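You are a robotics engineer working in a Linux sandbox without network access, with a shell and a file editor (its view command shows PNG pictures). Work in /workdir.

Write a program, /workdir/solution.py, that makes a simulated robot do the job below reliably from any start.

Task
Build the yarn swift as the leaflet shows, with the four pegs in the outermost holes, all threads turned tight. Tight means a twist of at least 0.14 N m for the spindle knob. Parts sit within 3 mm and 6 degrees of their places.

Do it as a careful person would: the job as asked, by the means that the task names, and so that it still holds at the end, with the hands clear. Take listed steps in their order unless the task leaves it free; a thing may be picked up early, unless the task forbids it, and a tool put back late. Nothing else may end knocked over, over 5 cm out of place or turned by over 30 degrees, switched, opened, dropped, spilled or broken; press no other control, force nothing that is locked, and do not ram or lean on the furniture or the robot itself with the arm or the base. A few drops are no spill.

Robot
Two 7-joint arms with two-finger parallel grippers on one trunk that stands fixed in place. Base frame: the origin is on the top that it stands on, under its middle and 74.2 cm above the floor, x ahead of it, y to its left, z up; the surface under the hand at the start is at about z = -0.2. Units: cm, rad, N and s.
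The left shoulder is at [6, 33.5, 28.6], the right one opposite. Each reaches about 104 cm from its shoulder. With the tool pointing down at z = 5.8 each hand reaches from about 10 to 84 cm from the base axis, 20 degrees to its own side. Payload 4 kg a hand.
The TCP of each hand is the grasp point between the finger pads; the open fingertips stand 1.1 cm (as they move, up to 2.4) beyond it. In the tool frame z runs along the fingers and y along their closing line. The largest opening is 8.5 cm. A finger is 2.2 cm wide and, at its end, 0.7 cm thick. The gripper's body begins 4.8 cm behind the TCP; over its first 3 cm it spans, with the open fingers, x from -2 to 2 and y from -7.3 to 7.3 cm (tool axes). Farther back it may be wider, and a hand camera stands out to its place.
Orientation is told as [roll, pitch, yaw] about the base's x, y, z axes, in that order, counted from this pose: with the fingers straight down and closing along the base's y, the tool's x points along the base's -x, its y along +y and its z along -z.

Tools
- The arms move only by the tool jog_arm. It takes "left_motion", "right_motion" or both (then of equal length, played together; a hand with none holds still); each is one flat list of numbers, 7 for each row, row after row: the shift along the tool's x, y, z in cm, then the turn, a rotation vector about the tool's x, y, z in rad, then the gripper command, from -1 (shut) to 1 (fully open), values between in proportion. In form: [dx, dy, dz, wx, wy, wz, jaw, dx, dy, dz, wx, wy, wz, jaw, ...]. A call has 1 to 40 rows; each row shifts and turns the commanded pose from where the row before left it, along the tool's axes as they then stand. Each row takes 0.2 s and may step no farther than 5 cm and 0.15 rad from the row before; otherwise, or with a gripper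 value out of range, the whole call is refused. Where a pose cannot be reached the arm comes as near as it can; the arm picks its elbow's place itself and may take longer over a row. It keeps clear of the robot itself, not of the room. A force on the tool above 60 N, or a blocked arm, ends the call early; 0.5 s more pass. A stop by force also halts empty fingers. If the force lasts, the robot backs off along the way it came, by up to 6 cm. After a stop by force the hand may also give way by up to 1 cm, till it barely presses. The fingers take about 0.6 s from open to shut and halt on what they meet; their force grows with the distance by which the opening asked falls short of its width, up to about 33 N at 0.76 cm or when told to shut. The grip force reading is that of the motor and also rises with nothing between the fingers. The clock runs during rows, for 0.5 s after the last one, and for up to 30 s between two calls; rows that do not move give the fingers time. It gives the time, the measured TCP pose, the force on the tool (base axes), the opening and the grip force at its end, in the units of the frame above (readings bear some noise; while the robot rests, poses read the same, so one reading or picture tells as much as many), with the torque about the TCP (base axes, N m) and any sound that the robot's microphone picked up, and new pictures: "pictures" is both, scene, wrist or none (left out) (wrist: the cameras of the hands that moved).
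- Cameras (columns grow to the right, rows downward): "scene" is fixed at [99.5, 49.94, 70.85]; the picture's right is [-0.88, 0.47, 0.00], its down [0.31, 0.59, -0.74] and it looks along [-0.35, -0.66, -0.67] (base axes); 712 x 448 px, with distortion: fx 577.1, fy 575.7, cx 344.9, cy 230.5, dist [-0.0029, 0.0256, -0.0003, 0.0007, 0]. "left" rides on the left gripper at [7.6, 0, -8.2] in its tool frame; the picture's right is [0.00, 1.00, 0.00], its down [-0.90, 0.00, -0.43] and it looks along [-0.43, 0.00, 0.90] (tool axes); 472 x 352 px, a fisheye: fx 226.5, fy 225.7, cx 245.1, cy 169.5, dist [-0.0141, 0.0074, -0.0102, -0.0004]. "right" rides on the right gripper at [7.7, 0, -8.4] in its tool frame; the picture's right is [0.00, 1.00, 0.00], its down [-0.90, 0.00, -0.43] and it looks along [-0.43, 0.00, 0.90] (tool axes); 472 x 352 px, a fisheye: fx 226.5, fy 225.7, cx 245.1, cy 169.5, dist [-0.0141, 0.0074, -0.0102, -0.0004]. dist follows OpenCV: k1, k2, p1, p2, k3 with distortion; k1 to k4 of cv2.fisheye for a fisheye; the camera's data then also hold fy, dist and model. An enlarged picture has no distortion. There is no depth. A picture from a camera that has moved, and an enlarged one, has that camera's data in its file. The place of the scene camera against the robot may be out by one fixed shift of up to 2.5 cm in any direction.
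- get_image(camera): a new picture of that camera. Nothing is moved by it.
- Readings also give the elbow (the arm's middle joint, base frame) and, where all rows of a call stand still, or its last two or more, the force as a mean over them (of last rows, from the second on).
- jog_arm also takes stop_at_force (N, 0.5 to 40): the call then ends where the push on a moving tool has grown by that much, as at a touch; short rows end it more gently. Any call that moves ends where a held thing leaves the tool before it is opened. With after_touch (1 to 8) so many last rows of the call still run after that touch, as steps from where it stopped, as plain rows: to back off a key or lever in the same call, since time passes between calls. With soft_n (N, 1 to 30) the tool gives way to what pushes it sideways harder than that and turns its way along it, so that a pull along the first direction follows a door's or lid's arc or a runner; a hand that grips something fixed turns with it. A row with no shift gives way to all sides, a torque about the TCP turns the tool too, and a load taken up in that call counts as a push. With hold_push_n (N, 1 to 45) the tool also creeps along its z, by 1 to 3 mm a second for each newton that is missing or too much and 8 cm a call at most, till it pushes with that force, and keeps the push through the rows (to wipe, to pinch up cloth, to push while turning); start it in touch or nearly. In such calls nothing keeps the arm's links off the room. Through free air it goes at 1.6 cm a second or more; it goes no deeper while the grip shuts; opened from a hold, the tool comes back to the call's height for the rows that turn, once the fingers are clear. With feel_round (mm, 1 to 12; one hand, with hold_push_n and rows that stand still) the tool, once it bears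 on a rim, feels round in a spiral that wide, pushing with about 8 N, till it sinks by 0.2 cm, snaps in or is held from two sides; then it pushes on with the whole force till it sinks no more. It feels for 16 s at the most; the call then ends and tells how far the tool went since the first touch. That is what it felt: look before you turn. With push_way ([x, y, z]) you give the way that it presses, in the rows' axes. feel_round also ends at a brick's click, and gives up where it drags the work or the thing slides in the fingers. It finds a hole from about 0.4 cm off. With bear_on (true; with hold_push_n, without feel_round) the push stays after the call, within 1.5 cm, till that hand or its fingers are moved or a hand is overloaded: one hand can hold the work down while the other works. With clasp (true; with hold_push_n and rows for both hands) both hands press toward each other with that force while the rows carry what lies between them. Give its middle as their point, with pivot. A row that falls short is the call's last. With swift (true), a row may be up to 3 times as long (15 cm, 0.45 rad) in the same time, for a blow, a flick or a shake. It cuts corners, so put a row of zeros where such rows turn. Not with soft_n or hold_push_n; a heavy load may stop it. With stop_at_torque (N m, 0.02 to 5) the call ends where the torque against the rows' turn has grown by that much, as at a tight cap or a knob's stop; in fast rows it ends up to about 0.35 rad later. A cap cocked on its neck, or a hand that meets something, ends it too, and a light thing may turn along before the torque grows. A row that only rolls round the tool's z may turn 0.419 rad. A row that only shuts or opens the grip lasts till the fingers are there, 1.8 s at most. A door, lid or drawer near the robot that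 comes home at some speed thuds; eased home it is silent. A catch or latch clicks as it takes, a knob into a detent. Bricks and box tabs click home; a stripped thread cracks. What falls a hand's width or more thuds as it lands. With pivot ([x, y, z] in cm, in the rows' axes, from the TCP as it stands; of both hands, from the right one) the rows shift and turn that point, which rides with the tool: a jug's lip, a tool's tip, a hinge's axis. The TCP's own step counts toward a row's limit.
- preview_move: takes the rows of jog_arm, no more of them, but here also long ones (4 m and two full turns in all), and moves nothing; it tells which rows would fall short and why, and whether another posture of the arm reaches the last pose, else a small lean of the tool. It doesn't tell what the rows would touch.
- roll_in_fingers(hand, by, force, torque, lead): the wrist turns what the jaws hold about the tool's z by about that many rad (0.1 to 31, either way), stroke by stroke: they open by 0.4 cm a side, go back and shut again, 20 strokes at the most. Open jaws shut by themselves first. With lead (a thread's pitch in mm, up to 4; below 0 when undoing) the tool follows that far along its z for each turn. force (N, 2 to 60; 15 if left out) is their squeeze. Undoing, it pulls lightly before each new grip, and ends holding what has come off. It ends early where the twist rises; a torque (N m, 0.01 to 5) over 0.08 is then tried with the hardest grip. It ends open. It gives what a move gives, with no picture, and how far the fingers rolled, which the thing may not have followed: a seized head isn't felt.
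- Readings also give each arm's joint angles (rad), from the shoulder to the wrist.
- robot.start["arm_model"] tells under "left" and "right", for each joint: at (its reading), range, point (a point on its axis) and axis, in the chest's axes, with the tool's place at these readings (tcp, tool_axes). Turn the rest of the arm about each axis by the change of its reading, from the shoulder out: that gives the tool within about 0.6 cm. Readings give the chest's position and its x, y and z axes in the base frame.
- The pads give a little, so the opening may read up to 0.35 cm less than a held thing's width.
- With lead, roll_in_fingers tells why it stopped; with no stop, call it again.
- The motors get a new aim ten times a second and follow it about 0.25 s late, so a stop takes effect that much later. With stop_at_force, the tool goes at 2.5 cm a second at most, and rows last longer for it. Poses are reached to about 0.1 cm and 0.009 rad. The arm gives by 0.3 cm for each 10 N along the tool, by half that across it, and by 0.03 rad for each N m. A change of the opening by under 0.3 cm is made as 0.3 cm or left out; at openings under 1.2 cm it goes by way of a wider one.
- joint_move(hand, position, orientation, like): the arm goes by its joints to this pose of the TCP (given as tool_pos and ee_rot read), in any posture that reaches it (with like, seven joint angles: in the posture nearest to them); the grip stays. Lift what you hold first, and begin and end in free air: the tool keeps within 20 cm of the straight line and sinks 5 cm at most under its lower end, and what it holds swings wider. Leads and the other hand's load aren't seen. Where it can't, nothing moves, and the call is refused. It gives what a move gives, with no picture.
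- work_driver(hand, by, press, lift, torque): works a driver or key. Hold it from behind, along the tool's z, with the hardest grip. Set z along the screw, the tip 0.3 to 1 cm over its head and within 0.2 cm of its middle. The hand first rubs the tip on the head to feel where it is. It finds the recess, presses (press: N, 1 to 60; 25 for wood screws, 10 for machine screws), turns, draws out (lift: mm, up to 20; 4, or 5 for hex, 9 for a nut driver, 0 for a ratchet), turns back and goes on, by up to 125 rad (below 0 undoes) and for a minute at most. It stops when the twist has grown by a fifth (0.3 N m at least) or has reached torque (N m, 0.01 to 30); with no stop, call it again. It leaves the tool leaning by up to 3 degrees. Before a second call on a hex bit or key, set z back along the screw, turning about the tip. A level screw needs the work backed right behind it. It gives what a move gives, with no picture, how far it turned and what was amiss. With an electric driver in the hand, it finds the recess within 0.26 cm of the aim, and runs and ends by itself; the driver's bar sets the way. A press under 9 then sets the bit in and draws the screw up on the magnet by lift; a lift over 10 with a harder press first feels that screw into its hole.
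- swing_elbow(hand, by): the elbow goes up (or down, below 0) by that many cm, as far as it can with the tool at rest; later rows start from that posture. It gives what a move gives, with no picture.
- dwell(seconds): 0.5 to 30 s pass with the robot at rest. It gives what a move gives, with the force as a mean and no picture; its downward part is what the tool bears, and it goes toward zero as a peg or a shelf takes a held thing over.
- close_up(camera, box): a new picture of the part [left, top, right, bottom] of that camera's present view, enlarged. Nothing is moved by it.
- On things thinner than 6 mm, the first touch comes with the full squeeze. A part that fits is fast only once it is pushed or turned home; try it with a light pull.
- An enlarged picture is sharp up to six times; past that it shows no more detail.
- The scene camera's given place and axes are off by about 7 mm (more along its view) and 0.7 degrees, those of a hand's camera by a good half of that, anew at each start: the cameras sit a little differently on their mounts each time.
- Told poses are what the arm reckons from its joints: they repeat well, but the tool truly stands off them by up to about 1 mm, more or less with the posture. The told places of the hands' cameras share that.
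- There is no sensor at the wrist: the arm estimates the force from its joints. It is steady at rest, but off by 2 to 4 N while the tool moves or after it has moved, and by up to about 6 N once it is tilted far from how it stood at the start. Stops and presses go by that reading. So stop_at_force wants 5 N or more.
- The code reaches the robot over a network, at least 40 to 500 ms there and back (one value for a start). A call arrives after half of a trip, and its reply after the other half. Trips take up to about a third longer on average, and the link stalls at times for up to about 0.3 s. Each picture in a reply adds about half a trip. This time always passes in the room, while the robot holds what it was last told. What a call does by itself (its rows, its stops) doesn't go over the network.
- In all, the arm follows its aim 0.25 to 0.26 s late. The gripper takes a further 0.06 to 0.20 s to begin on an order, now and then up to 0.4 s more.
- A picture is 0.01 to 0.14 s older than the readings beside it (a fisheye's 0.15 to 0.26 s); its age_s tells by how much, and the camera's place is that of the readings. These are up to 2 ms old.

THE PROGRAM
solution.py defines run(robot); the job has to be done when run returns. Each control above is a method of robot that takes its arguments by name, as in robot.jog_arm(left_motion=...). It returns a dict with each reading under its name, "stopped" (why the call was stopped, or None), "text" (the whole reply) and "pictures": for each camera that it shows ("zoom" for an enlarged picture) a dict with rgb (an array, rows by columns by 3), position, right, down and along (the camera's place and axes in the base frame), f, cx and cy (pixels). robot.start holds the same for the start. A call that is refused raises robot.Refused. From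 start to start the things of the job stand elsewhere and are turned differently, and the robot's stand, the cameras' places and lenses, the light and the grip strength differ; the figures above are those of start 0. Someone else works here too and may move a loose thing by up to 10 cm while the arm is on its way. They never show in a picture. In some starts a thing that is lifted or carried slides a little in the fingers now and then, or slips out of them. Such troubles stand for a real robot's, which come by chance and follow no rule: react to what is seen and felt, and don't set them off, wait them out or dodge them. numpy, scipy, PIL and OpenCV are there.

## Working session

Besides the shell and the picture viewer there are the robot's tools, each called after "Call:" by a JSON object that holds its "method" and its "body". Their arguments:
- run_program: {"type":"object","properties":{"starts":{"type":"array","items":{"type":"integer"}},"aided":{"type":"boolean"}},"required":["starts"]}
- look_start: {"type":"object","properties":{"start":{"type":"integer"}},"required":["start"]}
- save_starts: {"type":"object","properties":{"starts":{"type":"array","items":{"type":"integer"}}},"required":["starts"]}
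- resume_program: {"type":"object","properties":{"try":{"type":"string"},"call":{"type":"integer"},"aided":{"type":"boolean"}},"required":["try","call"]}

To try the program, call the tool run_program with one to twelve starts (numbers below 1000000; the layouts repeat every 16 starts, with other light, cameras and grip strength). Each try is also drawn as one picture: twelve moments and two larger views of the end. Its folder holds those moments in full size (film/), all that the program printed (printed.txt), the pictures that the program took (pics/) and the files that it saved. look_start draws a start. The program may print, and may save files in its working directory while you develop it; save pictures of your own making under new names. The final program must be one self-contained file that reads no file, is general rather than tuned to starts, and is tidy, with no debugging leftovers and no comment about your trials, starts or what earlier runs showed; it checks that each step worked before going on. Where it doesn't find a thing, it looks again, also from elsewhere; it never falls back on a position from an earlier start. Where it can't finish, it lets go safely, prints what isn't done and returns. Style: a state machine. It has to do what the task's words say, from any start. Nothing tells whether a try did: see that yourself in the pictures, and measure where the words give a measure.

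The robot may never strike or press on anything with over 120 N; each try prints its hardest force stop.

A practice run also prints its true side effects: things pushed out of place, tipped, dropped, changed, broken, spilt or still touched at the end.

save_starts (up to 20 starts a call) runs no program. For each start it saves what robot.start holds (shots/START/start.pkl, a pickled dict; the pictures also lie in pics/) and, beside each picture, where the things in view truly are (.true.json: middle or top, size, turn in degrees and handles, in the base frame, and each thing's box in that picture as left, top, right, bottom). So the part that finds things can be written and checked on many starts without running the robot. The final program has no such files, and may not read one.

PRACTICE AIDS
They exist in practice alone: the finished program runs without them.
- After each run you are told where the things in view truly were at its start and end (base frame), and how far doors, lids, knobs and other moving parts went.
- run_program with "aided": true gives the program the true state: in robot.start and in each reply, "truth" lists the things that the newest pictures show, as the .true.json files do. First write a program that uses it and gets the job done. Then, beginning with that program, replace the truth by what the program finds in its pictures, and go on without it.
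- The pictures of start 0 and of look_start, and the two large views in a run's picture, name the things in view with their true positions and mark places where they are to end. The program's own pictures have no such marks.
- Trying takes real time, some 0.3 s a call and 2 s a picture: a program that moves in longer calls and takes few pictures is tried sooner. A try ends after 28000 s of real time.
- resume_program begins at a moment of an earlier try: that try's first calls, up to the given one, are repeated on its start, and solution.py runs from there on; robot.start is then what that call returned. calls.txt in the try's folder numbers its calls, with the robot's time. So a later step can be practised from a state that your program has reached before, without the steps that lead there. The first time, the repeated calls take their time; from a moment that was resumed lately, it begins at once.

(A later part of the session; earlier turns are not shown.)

Call:
{"method": "run_program", "body": {"starts": [48,49,51,55,56,57,60,61], "aided": true}}

```text
start 48: the program ran to its end; ended at 1292 s after 622 calls; force stops 0; side effects: none; picture: runs/026_start48/film.png
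truly, at the start (base frame, cm): cross foot middle [76.2, -40.5, 1.6], turned 97.0 degrees; spacer bush middle [70.6, -10.2, 2.1], turned -25.0 degrees; dark swift arm middle [51.5, -20.7, 1.7], turned 90.0 degrees; pale swift arm middle [44.9, -25.6, 1.7], turned 94.0 degrees; nylon collar middle [68.0, -24.9, 1.2], turned -100.0 degrees; yarn peg middle [65.9, 24.7, 6.6], turned 93.0 degrees; yarn peg middle [59.1, 24.3, 6.6], turned 93.0 degrees; yarn peg middle [52.2, 23.9, 6.6], turned 93.0 degrees; yarn peg middle [45.4, 23.5, 6.6], turned 93.0 degrees; spindle knob middle [60.9, -38.3, 1.8], turned -6.0 degrees; swift base middle [56.9, 2.5, 5.2], turned 93.0 degrees; yarn swift leaflet middle [24.7, -30.4, 12.9], turned 85.0 degrees; yarn swift project board middle [57.8, -12.2, 1.2], turned 93.0 degrees; duster middle [36.9, 42.6, 1.3], its own corners [[42.8, 40.9, 1.0], [41.7, 49.1, -0.2], [29.2, 35.6, -0.2], [34.9, 28.7, 0.0]], 32% lying open
truly, at the end (base frame, cm): cross foot middle [57.5, 2.5, 1.7], turned 20.0 degrees; dark swift arm middle [57.4, 2.4, 6.4], turned 40.0 degrees; pale swift arm middle [57.4, 2.5, 6.4], turned -51.0 degrees; nylon collar middle [57.5, 2.5, 7.9], turned -177.0 degrees; yarn peg middle [53.6, 23.7, 3.7], turned 91.0 degrees; yarn peg middle [70.9, 13.8, 11.3], turned 85.0 degrees; yarn peg middle [44.0, -8.9, 11.3], turned 56.0 degrees; yarn peg middle [68.6, -11.1, 11.2], turned 69.0 degrees; spindle knob middle [57.5, 2.5, 9.6], turned 176.0 degrees; swift base middle [57.5, 2.5, 5.2], turned -71.0 degrees; yarn swift project board middle [57.8, -12.1, 1.2], turned 93.0 degrees; duster middle [36.9, 42.6, 1.3], its own corners [[42.8, 40.9, 1.0], [41.7, 49.1, -0.2], [29.2, 35.6, -0.2], [34.9, 28.7, 0.0]], 32%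 lying open
cross foot: DROP
cross foot: it is no longer where it was
bush: DROP
knob: DROP
peg 4: DROP
peg 4: the peg 4 is nowhere in sight
peg 4: lost
Not done: peg 4
real 1790 cpu 256 calls 622 from 8315

start 49: the program ran to its end; ended at 1247 s after 586 calls; force stops 0; side effects: wj swift peg0 on the floor; picture: runs/026_start49/film.png
truly, at the start (base frame, cm): cross foot middle [69.9, -28.3, 1.2], turned 78.0 degrees; spacer bush middle [56.2, -13.5, 1.5], turned -63.0 degrees; dark swift arm middle [50.8, -20.2, 1.2], turned 86.0 degrees; pale swift arm middle [43.7, -19.7, 1.2], turned 86.0 degrees; nylon collar middle [56.9, -6.3, 0.7], turned -49.0 degrees; yarn peg middle [68.7, 32.6, 5.9], turned 86.0 degrees; yarn peg middle [62.1, 33.0, 5.9], turned 86.0 degrees; yarn peg middle [55.5, 33.5, 5.9], turned 86.0 degrees; yarn peg middle [49.0, 34.0, 5.9], turned 86.0 degrees; spindle knob middle [72.1, -11.0, 1.0], turned 67.0 degrees; yarn swift leaflet middle [23.3, -4.4, 12.8], turned 90.0 degrees; swift base middle [57.4, 12.4, 4.5], turned 86.0 degrees; yarn swift project board middle [56.4, -1.7, 0.7], turned 86.0 degrees; duster middle [42.7, 55.3, 0.8], its own corners [[48.3, 52.9, 0.5], [48.3, 61.1, -0.7], [34.2, 49.4, -0.7], [38.9, 41.8, -0.5]], 32% lying open
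truly, at the end (base frame, cm): cross foot middle [57.5, 12.3, 1.2], turned 0.0 degrees; dark swift arm middle [57.5, 12.3, 5.7], turned 133.0 degrees; pale swift arm middle [57.5, 12.3, 5.7], turned 43.0 degrees; nylon collar middle [57.6, 12.3, 7.1], turned -22.0 degrees; yarn peg middle [91.2, 42.5, -73.7], turned -51.0 degrees; yarn peg middle [46.1, 24.8, 10.4], turned 73.0 degrees; yarn peg middle [69.0, -0.2, 10.4], turned 13.0 degrees; yarn peg middle [45.1, 0.8, 10.3], turned 58.0 degrees; spindle knob middle [57.5, 12.3, 8.8], turned 52.0 degrees; swift base middle [57.5, 12.3, 4.5], turned 89.0 degrees; yarn swift project board middle [56.4, -1.7, 0.7], turned 86.0 degrees; duster middle [42.7, 55.3, 0.8], its own corners [[48.3, 52.9, 0.5], [48.3, 61.1, -0.7], [34.2, 49.4, -0.7], [38.9, 41.8, -0.5]], 32% lying open; yarn swift leaflet middle [23.3, -4.4, 12.8], turned 90.0 degrees
bush: DROP
dark arm: DROP
knob: DROP
peg 4: DROP
peg 4: the peg 4 is nowhere in sight
peg 4: lost
Not done: peg 4
real 1680 cpu 227 calls 586 from 8351

start 51: the program ran to its end; ended at 1193 s after 626 calls; force stops 0; side effects: none; picture: runs/026_start51/film.png
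truly, at the start (base frame, cm): cross foot middle [68.8, -16.7, 0.9], turned 87.0 degrees; spacer bush middle [60.3, -7.8, 1.3], turned 76.0 degrees; dark swift arm middle [54.5, -10.9, 0.9], turned 87.0 degrees; pale swift arm middle [47.5, -10.6, 0.9], turned 87.0 degrees; nylon collar middle [60.2, -1.5, 0.5], turned 123.0 degrees; yarn peg middle [71.2, 42.1, 5.6], turned 87.0 degrees; yarn peg middle [64.6, 42.4, 5.6], turned 87.0 degrees; yarn peg middle [58.0, 42.7, 5.6], turned 87.0 degrees; yarn peg middle [51.5, 43.1, 5.6], turned 87.0 degrees; spindle knob middle [61.1, -23.2, 1.0], turned -4.0 degrees; yarn swift leaflet middle [25.7, -4.8, 13.1], turned 80.0 degrees; duster middle [44.7, 64.4, 0.6], its own corners [[50.4, 62.1, 0.3], [50.2, 70.3, -0.9], [36.3, 58.2, -0.9], [41.3, 50.8, -0.7]], 32% lying open; yarn swift project board middle [59.7, 7.7, 0.5], turned 87.0 degrees
truly, at the end (base frame, cm): cross foot middle [66.9, 4.8, 0.9], turned 61.0 degrees; dark swift arm middle [66.9, 4.8, 5.4], turned -135.0 degrees; pale swift arm middle [66.9, 4.8, 5.4], turned -44.0 degrees; nylon collar middle [66.9, 4.8, 6.8], turned -143.0 degrees; yarn peg middle [57.5, 0.2, 1.0], turned 129.0 degrees; yarn peg middle [61.4, 25.6, 1.0], turned -47.0 degrees; yarn peg middle [79.0, -7.0, 10.1], turned 158.0 degrees; yarn peg middle [66.7, 22.9, 1.0], turned -52.0 degrees; spindle knob middle [66.9, 4.8, 8.5], turned 141.0 degrees; yarn swift project board middle [59.7, 7.7, 0.5], turned 87.0 degrees; swift base middle [66.9, 4.8, 4.3], turned 151.0 degrees; purple band t-shirt middle [38.3, -50.9, 3.4], its own corners (two of the hem, then the upper outer ends) [[51.4, -51.6, -0.5], [37.4, -53.3, -0.8], [49.2, -39.1, -0.8], [45.9, -57.7, -0.8]], the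 middle of its top edge [25.7, -47.4, -0.4], 13% lying open; yarn swift leaflet middle [25.7, -4.8, 13.1], turned 80.0 degrees
bush: DROP
dark arm: DROP
knob: DROP
peg 4: DROP
peg 4: the base is nowhere in sight
peg 4: lost
Not done: peg 4
real 1646 cpu 185 calls 626 from 8313

start 55: the program ran to its end; ended at 950 s after 465 calls; force stops 0; side effects: none; picture: runs/026_start55/film.png
truly, at the start (base frame, cm): cross foot middle [75.1, -31.2, 1.4], turned -94.0 degrees; spacer bush middle [63.3, -13.3, 2.0], turned 15.0 degrees; dark swift arm middle [54.2, -26.5, 1.6], turned 95.0 degrees; pale swift arm middle [48.4, -32.0, 1.6], turned 91.0 degrees; nylon collar middle [65.9, -29.4, 1.1], turned 144.0 degrees; yarn peg middle [63.7, 27.9, 6.2], turned 95.0 degrees; yarn peg middle [57.2, 27.3, 6.2], turned 95.0 degrees; yarn peg middle [50.7, 26.8, 6.2], turned 95.0 degrees; yarn peg middle [44.2, 26.2, 6.2], turned 95.0 degrees; spindle knob middle [62.3, -8.2, 1.7], turned 2.0 degrees; yarn swift leaflet middle [26.5, -22.2, 13.4], turned 93.0 degrees; swift base middle [55.7, 6.4, 4.9], turned 95.0 degrees; yarn swift project board middle [56.8, -7.5, 1.1], turned 95.0 degrees; duster middle [34.6, 46.7, 1.2], its own corners [[40.5, 45.2, 0.9], [39.2, 53.2, -0.2], [27.1, 39.5, -0.2], [32.9, 32.8, 0.0]], 32% lying open
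truly, at the end (base frame, cm): cross foot middle [55.8, 6.4, 1.6], turned -178.0 degrees; dark swift arm middle [55.8, 6.5, 6.1], turned -96.0 degrees; pale swift arm middle [55.8, 6.4, 6.0], turned -7.0 degrees; nylon collar middle [55.8, 6.4, 7.4], turned 118.0 degrees; yarn peg middle [63.7, 27.9, 6.2], turned 95.0 degrees; yarn peg middle [57.2, 27.4, 6.2], turned 95.0 degrees; yarn peg middle [50.7, 26.8, 6.2], turned 95.0 degrees; yarn peg middle [44.2, 26.3, 6.2], turned 95.0 degrees; spindle knob middle [55.8, 6.4, 9.1], turned -97.0 degrees; swift base middle [55.8, 6.4, 4.9], turned 91.0 degrees; yarn swift project board middle [56.9, -7.5, 1.1], turned 95.0 degrees; duster middle [34.6, 46.7, 1.2], its own corners [[40.5, 45.2, 0.9], [39.2, 53.2, -0.2], [27.1, 39.5, -0.2], [32.9, 32.8, 0.0]], 32% lying open; yarn swift leaflet middle [26.5, -22.2, 13.4], turned 93.0 degrees
bush: DROP
knob: DROP
knob: the base is nowhere in sight
knob: lost
Not done: knob, peg 1, peg 2, peg 3, peg 4
real 1425 cpu 134 calls 465 from 8341

start 56: the program ran to its end; ended at 631 s after 358 calls; force stops 0; side effects: none; picture: runs/026_start56/film.png
truly, at the start (base frame, cm): cross foot middle [76.6, -3.9, 0.6], turned -89.0 degrees; spacer bush middle [64.7, -0.4, 1.4], turned -126.0 degrees; dark swift arm middle [54.3, -22.2, 1.0], turned 91.0 degrees; pale swift arm middle [47.0, -10.8, 1.0], turned -94.0 degrees; nylon collar middle [62.7, -31.5, 0.5], turned 172.0 degrees; yarn peg middle [69.9, 36.3, 5.7], turned 90.0 degrees; yarn peg middle [63.3, 36.3, 5.7], turned 90.0 degrees; yarn peg middle [56.8, 36.3, 5.7], turned 90.0 degrees; yarn peg middle [50.3, 36.4, 5.7], turned 90.0 degrees; spindle knob middle [68.1, -11.0, 1.1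], turned 73.0 degrees; yarn swift leaflet middle [27.4, -16.8, 12.7], turned 99.0 degrees; yarn swift project board middle [60.1, 1.7, 0.5], turned 90.0 degrees; swift base middle [60.1, 15.7, 4.4], turned 90.0 degrees
truly, at the end (base frame, cm): cross foot middle [60.1, 15.7, 1.0], turned 180.0 degrees; dark swift arm middle [60.1, 15.7, 5.5], turned 135.0 degrees; pale swift arm middle [60.1, 15.8, 5.5], turned 45.0 degrees; nylon collar middle [62.7, -31.5, 0.5], turned 172.0 degrees; yarn peg middle [69.9, 36.3, 5.7], turned 90.0 degrees; yarn peg middle [63.3, 36.3, 5.7], turned 90.0 degrees; yarn peg middle [56.8, 36.3, 5.7], turned 90.0 degrees; yarn peg middle [50.3, 36.4, 5.7], turned 90.0 degrees; spindle knob middle [68.1, -11.0, 1.1], turned 73.0 degrees; swift base middle [60.1, 15.7, 4.4], turned 90.0 degrees; yarn swift project board middle [60.1, 1.7, 0.5], turned 90.0 degrees; duster middle [42.5, 57.6, 0.6], its own corners [[48.2, 55.6, 0.4], [47.6, 63.8, -0.8], [34.4, 51.1, -0.8], [39.6, 43.9, -0.6]], 32% lying open
bush: DROP
dark arm: DROP
collar: the collar is nowhere in sight
collar: lost
Not done: collar, knob, peg 1, peg 2, peg 3, peg 4
real 778 cpu 141 calls 358 from 8313

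start 57: the program ran to its end; ended at 773 s after 395 calls; force stops 0; side effects: none; picture: runs/026_start57/film.png
truly, at the start (base frame, cm): cross foot middle [80.2, -20.7, 1.8], turned -56.0 degrees; spacer bush middle [65.9, -17.2, 2.2], turned 13.0 degrees; dark swift arm middle [60.0, -23.3, 1.8], turned 135.0 degrees; pale swift arm middle [54.9, -28.5, 1.8], turned 135.0 degrees; nylon collar middle [55.9, 1.1, 1.3], turned -45.0 degrees; yarn peg middle [30.7, 26.6, 6.7], turned 135.0 degrees; yarn peg middle [25.9, 21.7, 6.7], turned 135.0 degrees; yarn peg middle [21.1, 16.8, 6.7], turned 135.0 degrees; yarn peg middle [16.2, 12.0, 6.7], turned 135.0 degrees; spindle knob middle [52.0, -7.6, 1.9], turned 18.0 degrees; yarn swift leaflet middle [36.3, -39.8, 12.5], turned 130.0 degrees; swift base middle [38.9, 4.0, 5.3], turned 135.0 degrees; yarn swift project board middle [49.3, -6.4, 1.3], turned 135.0 degrees
truly, at the end (base frame, cm): cross foot middle [38.9, 4.0, 1.8], turned -135.0 degrees; spacer bush middle [38.9, 4.0, 4.1], turned 47.0 degrees; dark swift arm middle [38.9, 4.0, 6.5], turned -180.0 degrees; pale swift arm middle [38.9, 4.0, 6.5], turned -90.0 degrees; nylon collar middle [38.9, 4.0, 7.9], turned -48.0 degrees; yarn peg middle [30.7, 26.6, 6.7], turned 135.0 degrees; yarn peg middle [25.9, 21.7, 6.7], turned 135.0 degrees; yarn peg middle [21.1, 16.8, 6.7], turned 135.0 degrees; yarn peg middle [16.2, 12.0, 6.7], turned 135.0 degrees; spindle knob middle [52.0, 3.4, 1.9], turned -107.0 degrees; swift base middle [38.9, 4.0, 5.3], turned 135.0 degrees; yarn swift project board middle [49.3, -6.4, 1.3], turned 135.0 degrees; yarn swift leaflet middle [36.3, -39.8, 12.5], turned 130.0 degrees
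bush: DROP
collar: it is no longer where it was
collar: DROP
knob: DROP
knob: the knob can't be gripped where it is
Not done: knob, peg 1, peg 2, peg 3, peg 4
real 1017 cpu 201 calls 395 from 8355

start 60: the program ran to its end; ended at 1288 s after 596 calls; force stops 0; side effects: none; picture: runs/026_start60/film.png
truly, at the start (base frame, cm): cross foot middle [72.8, -4.4, 1.0], turned 91.0 degrees; spacer bush middle [70.8, 11.7, 1.8], turned 38.0 degrees; dark swift arm middle [65.3, 2.8, 1.4], turned 93.0 degrees; pale swift arm middle [45.0, -1.9, 1.4], turned 85.0 degrees; nylon collar middle [59.9, -8.4, 0.9], turned 32.0 degrees; yarn peg middle [65.4, 45.3, 6.1], turned 91.0 degrees; yarn peg middle [58.8, 45.2, 6.1], turned 91.0 degrees; yarn peg middle [52.2, 45.1, 6.1], turned 91.0 degrees; yarn peg middle [45.7, 45.0, 6.1], turned 91.0 degrees; spindle knob middle [53.0, -18.4, 1.5], turned -148.0 degrees; purple band t-shirt middle [38.2, -49.5, 3.9], its own corners (two of the hem, then the upper outer ends) [[51.2, -49.4, 0.0], [37.4, -52.0, -0.3], [48.3, -37.1, -0.4], [46.2, -55.8, -0.4]], the middle of its top edge [25.3, -46.8, 0.0], 13% lying open; folded purple t-shirt middle [54.4, -79.9, 2.5], turned 92.0 degrees; folded purple t-shirt middle [53.8, -79.1, 0.4], turned 89.0 degrees; duster middle [37.6, 66.0, 1.0], its own corners [[43.4, 64.0, 0.8], [42.8, 72.1, -0.4], [29.7, 59.3, -0.4], [35.0, 52.2, -0.2]], 32% lying open; swift base middle [55.8, 24.3, 4.8], turned 91.0 degrees
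truly, at the end (base frame, cm): cross foot middle [55.7, 24.3, 1.4], turned -1.0 degrees; spacer bush middle [55.7, 24.3, 3.7], turned 108.0 degrees; dark swift arm middle [55.8, 24.3, 5.9], turned -49.0 degrees; pale swift arm middle [55.8, 24.4, 5.9], turned -139.0 degrees; nylon collar middle [55.8, 24.3, 7.3], turned 55.0 degrees; yarn peg middle [55.9, 37.9, 1.5], turned 100.0 degrees; yarn peg middle [68.4, 35.6, 10.6], turned 72.0 degrees; yarn peg middle [43.1, 13.2, 10.6], turned 41.0 degrees; yarn peg middle [66.9, 11.7, 10.6], turned 72.0 degrees; spindle knob middle [55.7, 24.3, 9.0], turned -117.0 degrees; swift base middle [55.7, 24.3, 4.8], turned 88.0 degrees; purple band t-shirt middle [38.2, -49.5, 3.9], its own corners (two of the hem, then the upper outer ends) [[51.2, -49.4, 0.0], [37.4, -52.0, -0.3], [48.3, -37.1, -0.4], [46.2, -55.8, -0.4]], the middle of its top edge [25.3, -46.8, 0.0], 13% lying open; yarn swift project board middle [56.0, 10.2, 0.9], turned 91.0 degrees
cross foot: DROP
bush: DROP
knob: DROP
peg 4: DROP
peg 4: the peg 4 can't be gripped where it is
Not done: peg 4
real 1780 cpu 235 calls 596 from 8303

start 61: the program ran to its end; ended at 1252 s after 564 calls; force stops 0; side effects: none; picture: runs/026_start61/film.png
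truly, at the start (base frame, cm): cross foot middle [66.9, -27.3, 1.4], turned 81.0 degrees; spacer bush middle [75.4, -10.2, 1.0], turned -83.0 degrees; dark swift arm middle [52.6, -16.5, 1.4], turned 88.0 degrees; pale swift arm middle [45.6, -16.2, 1.4], turned 88.0 degrees; nylon collar middle [62.1, 0.4, 0.9], turned 119.0 degrees; yarn peg middle [68.5, 36.2, 6.1], turned 88.0 degrees; yarn peg middle [62.0, 36.5, 6.1], turned 88.0 degrees; yarn peg middle [55.5, 36.7, 6.1], turned 88.0 degrees; yarn peg middle [49.0, 36.9, 6.1], turned 88.0 degrees; spindle knob middle [59.9, -15.4, 1.5], turned -94.0 degrees; yarn swift leaflet middle [22.1, -4.1, 13.1], turned 101.0 degrees; swift base middle [58.0, 15.9, 4.7], turned 88.0 degrees; yarn swift project board middle [57.5, 2.0, 0.9], turned 88.0 degrees; duster middle [41.9, 58.5, 1.0], its own corners [[47.6, 56.3, 0.8], [47.3, 64.4, -0.4], [33.6, 52.3, -0.4], [38.6, 44.9, -0.2]], 32% lying open
truly, at the end (base frame, cm): cross foot middle [58.0, 15.7, 1.4], turned -8.0 degrees; spacer bush middle [58.0, 15.7, 3.6], turned -154.0 degrees; dark swift arm middle [58.0, 15.7, 5.9], turned 127.0 degrees; pale swift arm middle [58.0, 15.7, 5.9], turned -143.0 degrees; nylon collar middle [58.0, 15.7, 7.2], turned -176.0 degrees; yarn peg middle [47.9, 29.0, 10.5], turned 133.0 degrees; yarn peg middle [71.4, 25.9, 10.5], turned 83.0 degrees; yarn peg middle [44.6, 5.6, 10.5], turned 53.0 degrees; yarn peg middle [68.2, 2.4, 10.5], turned 68.0 degrees; spindle knob middle [58.0, 15.7, 8.9], turned -63.0 degrees; purple band t-shirt middle [36.8, -56.8, 3.9], its own corners (two of the hem, then the upper outer ends) [[49.9, -57.4, 0.0], [35.9, -59.3, -0.3], [47.5, -45.0, -0.4], [44.5, -63.5, -0.4]], the middle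 of its top edge [24.1, -53.5, 0.0], 13% lying open; duster middle [41.9, 58.5, 1.0], its own corners [[47.6, 56.3, 0.8], [47.3, 64.4, -0.4], [33.6, 52.3, -0.4], [38.6, 44.9, -0.2]], 32% lying open
bush: DROP
collar: DROP
knob: DROP
peg 4: DROP
The swift is built.
real 1740 cpu 165 calls 564 from 8349
```

```bash
cd /workdir && ls && wc -l src/*.py && ls runs | tail -30 && cat build.sh
```

```text
__pycache__
bak
build.sh
dev
last.sh
mont.py
pics
runs
shots
solution.py
src
start0
tr.py
v
   97 src/a_head.py
  257 src/b_shapes.py
   90 src/c_view.py
   65 src/d1_calib.py
   83 src/d2_fit.py
  156 src/d3_find.py
  193 src/e_arm.py
  283 src/f_bench.py
  168 src/g_crew.py
  350 src/h_job.py
 1742 total
023_start11
023_start12
023_start13
023_start2
023_start3
023_start6
023_start7
023_start8
023_start9
024_start10
024_start12
024_start13
024_start14
024_start15
024_start34
024_start35
024_start4
024_start42
024_start47
024_start5
024_start6
025_start12
026_start48
026_start49
026_start51
026_start55
026_start56
026_start57
026_start60
026_start61
#!/bin/bash
# build.sh            final file
# build.sh dev [x.py] with logging (and an experiment that replaces run)
cd /workdir
cat src/*.py > solution.py
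if [ "$1" = dev ]; then shift; cat "$@" dev/tail.py >> solution.py; else sed -i '/# dev$/d' solution.py; fi
python3 -m py_compile solution.py && wc -l solution.py
```

```bash
cd /workdir && cat src/a_head.py src/b_shapes.py src/c_view.py
```

```text
"""Build the yarn swift of the leaflet.

Order: cross foot, spacer bush, dark arm, pale arm, collar, knob, four pegs.

The hand cameras are calibrated on the board's felt. Parts are found in views from
above and measured by fitting their edges, both where they lie and in the fingers.
Lengths are in cm, angles in rad; a pose is a 4 x 4 matrix in the base frame.
"""
from collections import Counter
from dataclasses import dataclass
from functools import cached_property, lru_cache
from itertools import combinations, product

import cv2
import numpy as np
from numpy.linalg import inv as inverse
from scipy import fft
from scipy.optimize import least_squares
from scipy.spatial.transform import Rotation


class Setback(Exception):
    """A step did not work out."""


def note(*words): print(*words, file=open('notes.txt', 'a'))  # dev
# ---------------------------------------------------------------- geometry

X, Y, Z = np.eye(3)


def pose(place=(0, 0, 0), turn=(0, 0, 0)):
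    """A pose from a place and a rotation vector or matrix."""
    out = np.eye(4)
    out[:3, :3] = turn if np.ndim(turn) == 2 else cv2.Rodrigues(np.array(turn, float))[0]
    out[:3, 3] = place
    return out


def apply(frame, points):
    return points @ frame[:3, :3].T + frame[:3, 3]


def shifted(frame, by):
    return pose(by) @ frame


def turn_about(point, turn):
    return pose(point, turn) @ pose(-point)


def rotvec(frame):
    return Rotation.from_matrix(frame[:3, :3]).as_rotvec()


def norm(v):
    return np.sqrt(v @ v if v.ndim == 1 else np.einsum("...i,...i", v, v))


def unit(v):
    return v / (norm(v)[..., None] + 1e-12)


def compass(angle):
    return np.stack([np.cos(angle), np.sin(angle), np.zeros_like(angle)], -1)


def bearing(v):
    return np.arctan2(v[1], v[0])


def wrap(angle, period=2 * np.pi):
    return (angle + period / 2) % period - period / 2


def swing(a, b):
    """The shortest rotation vector that takes direction a to direction b."""
    axis = a[[1, 2, 0]] * b[[2, 0, 1]] - a[[2, 0, 1]] * b[[1, 2, 0]]
    return unit(axis) * np.arctan2(norm(axis), a @ b)


def tilt(frame):
    return np.arccos(np.clip(frame[2, 2], -1, 1))


def at_height(place, z):
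    return np.array([place[0], place[1], z], float)


def tool_pose(place, heading, lean=0.0):
    """The camera side faces `heading`; the fingers lean that way from straight down."""
    ahead = compass(heading)
    x = np.cos(lean) * ahead + np.sin(lean) * Z
    z = np.sin(lean) * ahead - np.cos(lean) * Z
    return pose(place, np.column_stack([x, np.cross(z, x), z]))


# ---------------------------------------------------------------- shapes

BOX_GRID = np.array(list(product(np.linspace(-1, 1, 5), repeat=3)))


def line(a, b, spacing=0.3):
    """An edge as rows of point and direction."""
    a, b = np.array([a, b], float)
    count = int(norm(b - a) / spacing) + 1
    points = a + np.outer((np.arange(count) + 0.5) / count, b - a)
    return np.c_[points, np.tile(unit(b - a), (count, 1))]


def ring(centre, radius, count=36):
    angles = np.arange(count) * 2 * np.pi / count
    return np.c_[centre + radius * compass(angles), compass(angles + np.pi / 2)]


def rectangle(left, right, half_width, z, spacing=0.3):
    corners = [(left, -half_width, z), (right, -half_width, z),
               (right, half_width, z), (left, half_width, z)]
    return np.vstack([line(corners[i - 1], corners[i], spacing) for i in range(4)])


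def box_distance(points, middle, half):
    out = np.abs(points - middle) - half
    inside = np.maximum(np.maximum(out[..., 0], out[..., 1]), out[..., 2])
    return norm(np.maximum(out, 0)) + np.minimum(inside, 0)


def box_skin(middle, half, spacing=1.0):
    """Points all over the faces of a box."""
    points = np.array(list(product(*[np.linspace(-1, 1, int(2 * h / spacing) + 2) for h in half])))
    return middle + half * points[np.abs(points).max(1) == 1]


class Turned:
    """A solid of revolution about z. Its profile is a closed loop of (radius, height)."""

    def __init__(self, scale, *profile):
        self.profile = scale * np.array(profile, float)
        self.radius, self.top = self.profile.max(0)
        self.bottom = self.profile[:, 1].min()
        self.middle = Z * (self.top + self.bottom) / 2
        self.half = np.array([self.radius, self.radius, (self.top - self.bottom) / 2])
        slopes = np.array([bearing(b - a) for a, b in self.walls()])
        sharp = wrap(slopes - np.roll(slopes, 1)) > 0.4
        self.rings = np.vstack([ring(z * Z, r) for r, z in self.profile[sharp] if r > 0])
        self.skin = np.vstack([ring(z * Z, r, 8)[:, :3] for a, b in self.walls()
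                               for r, z in np.linspace(a, b, int(norm(b - a)) + 2)])

    def walls(self):
        return zip(self.profile, np.roll(self.profile, -1, axis=0))

    def edges(self, eye):
        found = [self.rings]
        for (r0, z0), (r1, z1) in self.walls():
            if z1 - z0 < 0.25:
                continue
            cosine = (r0 + (r1 - r0) * (eye[2] - z0) / (z1 - z0)) / (norm(eye[:2]) + 1e-9)
            if abs(cosine) < 0.95:
                for out in compass(bearing(eye) + np.arccos(cosine) * np.array([-1, 1])):
                    found.append(line(r0 * out + z0 * Z, r1 * out + z1 * Z, 0.12))
        return np.vstack(found)

    def distance(self, points):
        at = np.c_[norm(points[:, :2]) + 1e-6, points[:, 2]]
        nearest, inside = np.full(len(at), np.inf), np.zeros(len(at), bool)
        for a, b in self.walls():
            if a[0] > 0 or b[0] > 0:
                share = np.clip((at - a) @ (b - a) / norm(b - a) ** 2, 0, 1)
                nearest = np.minimum(nearest, norm(at - a - np.outer(share, b - a)))
            if a[1] != b[1]:
                crossing = a[0] + (at[:, 1] - a[1]) * (b[0] - a[0]) / (b[1] - a[1])
                inside ^= ((a[1] > at[:, 1]) != (b[1] > at[:, 1])) & (at[:, 0] < crossing)
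        return np.where(inside, -nearest, nearest)


class Bar:
    """A bar along x, with holes (place, radius) and a half-lap notch above (1) or below (-1)."""

    def __init__(self, scale, length, notch, holes):
        self.half = scale * np.array([length / 2, 1.8, 1.0])
        self.middle, self.bottom, self.top = scale * Z, 0.0, 2.0 * scale
        self.notch, self.holes = notch, scale * np.reshape(holes, (-1, 2))
        self.lap, self.mouth = 1.84 * scale, 2.04 * scale
        self.skin = box_skin(self.middle, self.half)
        self.skin = self.skin[self.distance(self.skin) < 0.01]
        end, side, mid = self.half
        cut_face, whole_face = mid + notch * mid, mid - notch * mid
        found = [rectangle(-end, end, side, whole_face), rectangle(-self.lap, self.lap, side, mid),
                 rectangle(-end, -self.mouth, side, cut_face), rectangle(self.mouth, end, side, cut_face)]
        for place, radius in self.holes:
            for z in (whole_face, cut_face if place else mid):
                found.append(ring(place * X + z * Z, radius))
        self.lines = np.vstack(found)

    def edges(self, eye):
        return self.lines

    def distance(self, points):
        lap = box_distance(points, self.middle * (1 + self.notch), (self.lap, 9, self.half[2]))
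        out = np.maximum(box_distance(points, self.middle, self.half), -lap)
        for place, radius in self.holes:
            out = np.maximum(out, radius - np.hypot(points[:, 0] - place, points[:, 1]))
        return out


class Block:
    """A plain box whose top face has an outline, and a rim inside that if given."""

    def __init__(self, scale, length, width, bottom, top, rim=0.0):
        self.bottom, self.top = scale * bottom, scale * top
        self.middle = Z * (self.top + self.bottom) / 2
        self.half = scale * np.array([length, width, top - bottom]) / 2
        self.skin = self.middle + self.half * BOX_GRID
        x, y, _ = self.half
        self.lines = np.vstack([rectangle(inset - x, x - inset, y - inset, self.top, x / 60 + 0.2)
                                for inset in {0.0, rim * scale}])

    def edges(self, eye):
        return self.lines

    def distance(self, points):
        return box_distance(points, self.middle, self.half)


class Group:
    """Bodies that move as one."""

    def __init__(self, *bodies):
        self.bodies = bodies
        self.skin = np.vstack([body.skin for body in bodies])
        self.half = np.ptp(self.skin, axis=0) / 2
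        self.middle = self.skin.min(0) + self.half

    def edges(self, eye):
        return np.vstack([body.edges(eye) for body in self.bodies])

    def distance(self, points):
        return np.min([body.distance(points) for body in self.bodies], axis=0)


def kit(scale):
    """The shapes of the kit. A part's origin is the middle of the face that it sits on."""
    bore = [(0, 0.45)]
    holes = bore + [(side * place, 0.5) for side in (-1, 1) for place in (12, 15, 18)]

    def sleeve(radius, height):
        return Turned(scale, (0.55, 0), (radius, 0), (radius, height - 0.04), (radius - 0.04, height),
                      (0.55, height), (0.45, height - 0.1), (0.45, 0.1))

    rack = Body(Block(scale, 3.6, 27, 0, 2), pose(37.25 * scale * X))
    spindle = Turned(scale, (0, 1), (0.4, 1), (0.4, 9.1), (0.295, 9.2), (0, 9.2))
    return {
        "board": Group(Body(Block(scale, 82, 33, -1, 0, rim=0.4), pose()), rack),
        "base": Group(Body(Bar(scale, 26, 1, []), pose()), Body(spindle, pose())),
        "spindle": spindle,
        "cross foot": Bar(scale, 26, -1, bore),
        "dark arm": Bar(scale, 40, 1, holes),
        "pale arm": Bar(scale, 40, -1, holes),
        "bush": sleeve(1.59, 2.8),
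        "collar": sleeve(1.49, 1.0),
        "knob": Turned(scale, (0.45, 0), (1.66, 0), (1.645, 2.2), (0, 2.2), (0, 1.6), (0.45, 1.6)),
        "peg": Turned(scale, (0, -1.6), (0.37, -1.6), (0.47, -1.5), (0.47, 0), (1.1, 0), (1.1, 0.4),
                      (0.7, 1.25), (0.7, 8.0), (1.1, 8.5), (0.95, 9.08), (0.5, 9.6), (0, 9.6)),
    }


@dataclass(eq=False)
class Body:
    """A shape at a pose. `support` is the share of its edges that pictures bore out."""
    shape: object
    pose: np.ndarray
    support: float = 0.0
    growth: float = 1.0

    @property
    def place(self):
        return self.pose[:3, 3]

    @property
    def middle(self):
        return apply(self.pose, self.shape.middle)

    @property
    def skin(self):
        return apply(self.pose, self.shape.skin)

    def solids(self):
        if not isinstance(self.shape, Group):
            return [self]
        return [solid for body in self.shape.bodies for solid in body.at(self.pose @ body.pose).solids()]

    def at(self, frame):
        return Body(self.shape, frame)

    def turned(self, turn):
        return self.at(turn_about(self.middle, turn) @ self.pose)

    def edges(self, eye):
        local = self.shape.edges(apply(inverse(self.pose), eye))
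        return np.c_[apply(self.pose, local[:, :3]), local[:, 3:] @ self.pose[:3, :3].T]

    def distance(self, points):
        local = apply(inverse(self.pose), points)
        out = box_distance(local, self.shape.middle, self.shape.half)
        near = out < 1.0
        if near.any():
            out[near] = self.shape.distance(local[near])
        return out


def distance_to(bodies, points, limit=3.0):
    """How far the points are from the nearest of the bodies, up to a limit."""
    out = np.full(points.shape[:-1], limit)
    low, high = points.reshape(-1, 3).min(0) - limit, points.reshape(-1, 3).max(0) + limit
    for body in bodies:
        half = np.abs(body.pose[:3, :3]) @ body.shape.half
        if np.all(body.middle + half > low) and np.all(body.middle - half < high):
            out = np.minimum(out, body.distance(points))
    return out


def fingertip(gap):
    """How far the fingertips stand beyond the TCP."""
    return np.sqrt(5.715 ** 2 - (gap / 2 - 0.55) ** 2) - 3.255


def hand_boxes(gap):
    """The hand as boxes (middle, half size) in the tool frame: fingers, palm, cameras, wrist."""
    tip, side = fingertip(gap), gap / 2
    spans = [((-1.1, 1.1), (side, side + 0.75), (tip - 0.7, tip)),
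             ((-1.1, 1.1), (side, side + 1.4), (tip - 3.8, tip - 0.7)),
             ((-1.8, 1.8), (side, side + 3.3), (tip - 5.0, tip - 3.8)),
             ((-1.9, 1.9), (side * 0.6, side * 0.6 + 4.7), (-4.8, tip - 5.0))]
    spans = [(x, both, z) for x, y, z in spans for both in (y, (-y[1], -y[0]))]
    spans += [((-2.0, 2.0), (-7.0, 7.0), (-9.0, -4.8)),
              ((4.0, 9.9), (-1.4, 1.4), (-11.5, -8.2)),
              ((-5.6, -3.0), (-1.9, 1.9), (-12.0, -8.1)),
              ((3.0, 8.1), (-4.8, 4.8), (-16.5, -14.1)),
              ((-3.8, 3.8), (-3.8, 3.8), (-34.0, -9.8))]
    return [(np.mean(s, 1), np.ptp(s, axis=1) / 2) for s in np.array(spans)]


def finger_bodies(gap):
    return [Body(Block(1, 2 * x, 2 * y, -z, z), pose(middle)) for middle, (x, y, z) in hand_boxes(gap)[:8]]


@lru_cache(maxsize=None)
def hand_skin(gap):
    """Points all over the fingers, and all over the rest of the hand."""
    boxes = hand_boxes(gap)
    return (np.vstack([box_skin(*box, 1.2) for box in boxes[:4]]),
            np.vstack([box_skin(*box, 2.0) for box in boxes[4:]]))


# ---------------------------------------------------------------- pictures

class View:
    """A hand camera's picture. `fix` corrects the told pose of the camera."""

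    def __init__(self, picture, fix, tool, gap, load=None):
        self.picture, self.rgb = picture, picture["rgb"].astype(np.float32)
        axes = np.column_stack([picture[k] for k in ("right", "down", "along")])
        self.told = pose(picture["position"], Rotation.from_matrix(axes).as_matrix())
        self.pose = self.told @ fix
        self.focal = np.array([picture["f"], picture.get("fy", picture["f"])])
        self.centre = np.array([picture["cx"], picture["cy"]]) - 0.5
        self.fisheye = picture["dist"] if picture.get("model") == "fisheye" else None
        self.tool, self.gap, self.load = tool, gap, load

    def project(self, points):
        """Pixels of points, and which of them lie within the picture."""
        local = apply(inverse(self.pose), np.asarray(points, float))
        off_axis = norm(local[..., :2]) + 1e-9
        angle = np.arctan2(off_axis, local[..., 2])
        if self.fisheye is None:
            radius = np.tan(np.minimum(angle, 1.4))
        else:
            a = np.minimum(angle, 1.3)
            radius = a * (1 + a * a * np.polyval(self.fisheye[::-1], a * a))
        pixels = self.centre + self.focal * local[..., :2] * (radius / off_axis)[..., None]
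        size = np.array(self.rgb.shape[1::-1])
        return pixels, (angle < 1.02) & np.all((pixels > 2) & (pixels < size - 3), axis=-1)

    def sample(self, pixels, image=None):
        return cv2.remap(self.rgb if image is None else image, pixels.astype(np.float32), None,
                         cv2.INTER_LINEAR, borderMode=cv2.BORDER_REPLICATE)

    @cached_property
    def open_area(self):
        """1 where the picture shows something other than the hand and its load."""
        mask = np.ones(self.rgb.shape[:2], np.uint8)
        hand = [middle + half * BOX_GRID for middle, half in hand_boxes(self.gap)[:9]]
        for points in hand + ([self.load.skin] if self.load else []):
            pixels, _ = self.project(apply(self.tool, points))
            cv2.fillConvexPoly(mask, cv2.convexHull(pixels.round().astype(np.int32)), 0)
        return mask

    @cached_property
    def slopes(self):
        """The colours' gradients along columns and rows, in units of what grain and texture give."""
        smooth = blur(np.sqrt(self.rgb + 12), 1.3 if self.fisheye is None else 0.6)
        slopes = [cv2.Scharr(smooth, -1, *order) for order in ((1, 0), (0, 1))]
        size = np.hypot(norm(slopes[0]), norm(slopes[1]))
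        grain = 2 * np.percentile(size[20:200, 100:-100], 35) + 0.5
        return [slope * self.open_area[..., None] / np.float32(grain) for slope in slopes]

    def shows(self, points):
        """Pixels of points, and which are neither outside the picture nor behind the hand."""
        pixels, inside = self.project(points)
        index = np.where(inside[..., None], pixels, 0).astype(int)
        return pixels, inside & (self.open_area[index[..., 1], index[..., 0]] > 0)

    def merit(self, points):
        """Greater where the points are seen from near and from straight above."""
        sight = self.pose[:3, 3] - points
        return 30 * np.maximum(sight[..., 2], 0) ** 3 / norm(sight) ** 4

    def in_hand(self):
        """The same picture in the frame of the tool that took it, with the hand not masked out."""
        view = View(self.picture, np.eye(4), np.eye(4), self.gap)
        view.pose, view.open_area = inverse(self.tool) @ self.pose, np.ones_like(self.open_area)
        return view

    def from_above(self, points):
        """The picture redrawn on a grid of points, and where that is valid."""
        pixels, valid = self.shows(points)
        return self.sample(pixels), valid


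def grid(frame, half_x, half_y, step):
    """Points on the x-y plane of a frame: rows along y, columns along x."""
    x, y = np.meshgrid(np.arange(-half_x, half_x, step), np.arange(-half_y, half_y, step))
    return apply(frame, np.dstack([x, y, np.zeros_like(x)]))


def blur(image, sigma):
    return cv2.GaussianBlur(np.asarray(image, np.float32), (0, 0), sigma)


def vertex(before, here, after):
    """Where a parabola through three samples peaks, counted from the middle one."""
    return np.clip(0.5 * (after - before) / np.maximum(2 * here - before - after, 1e-9), -1, 1)
```

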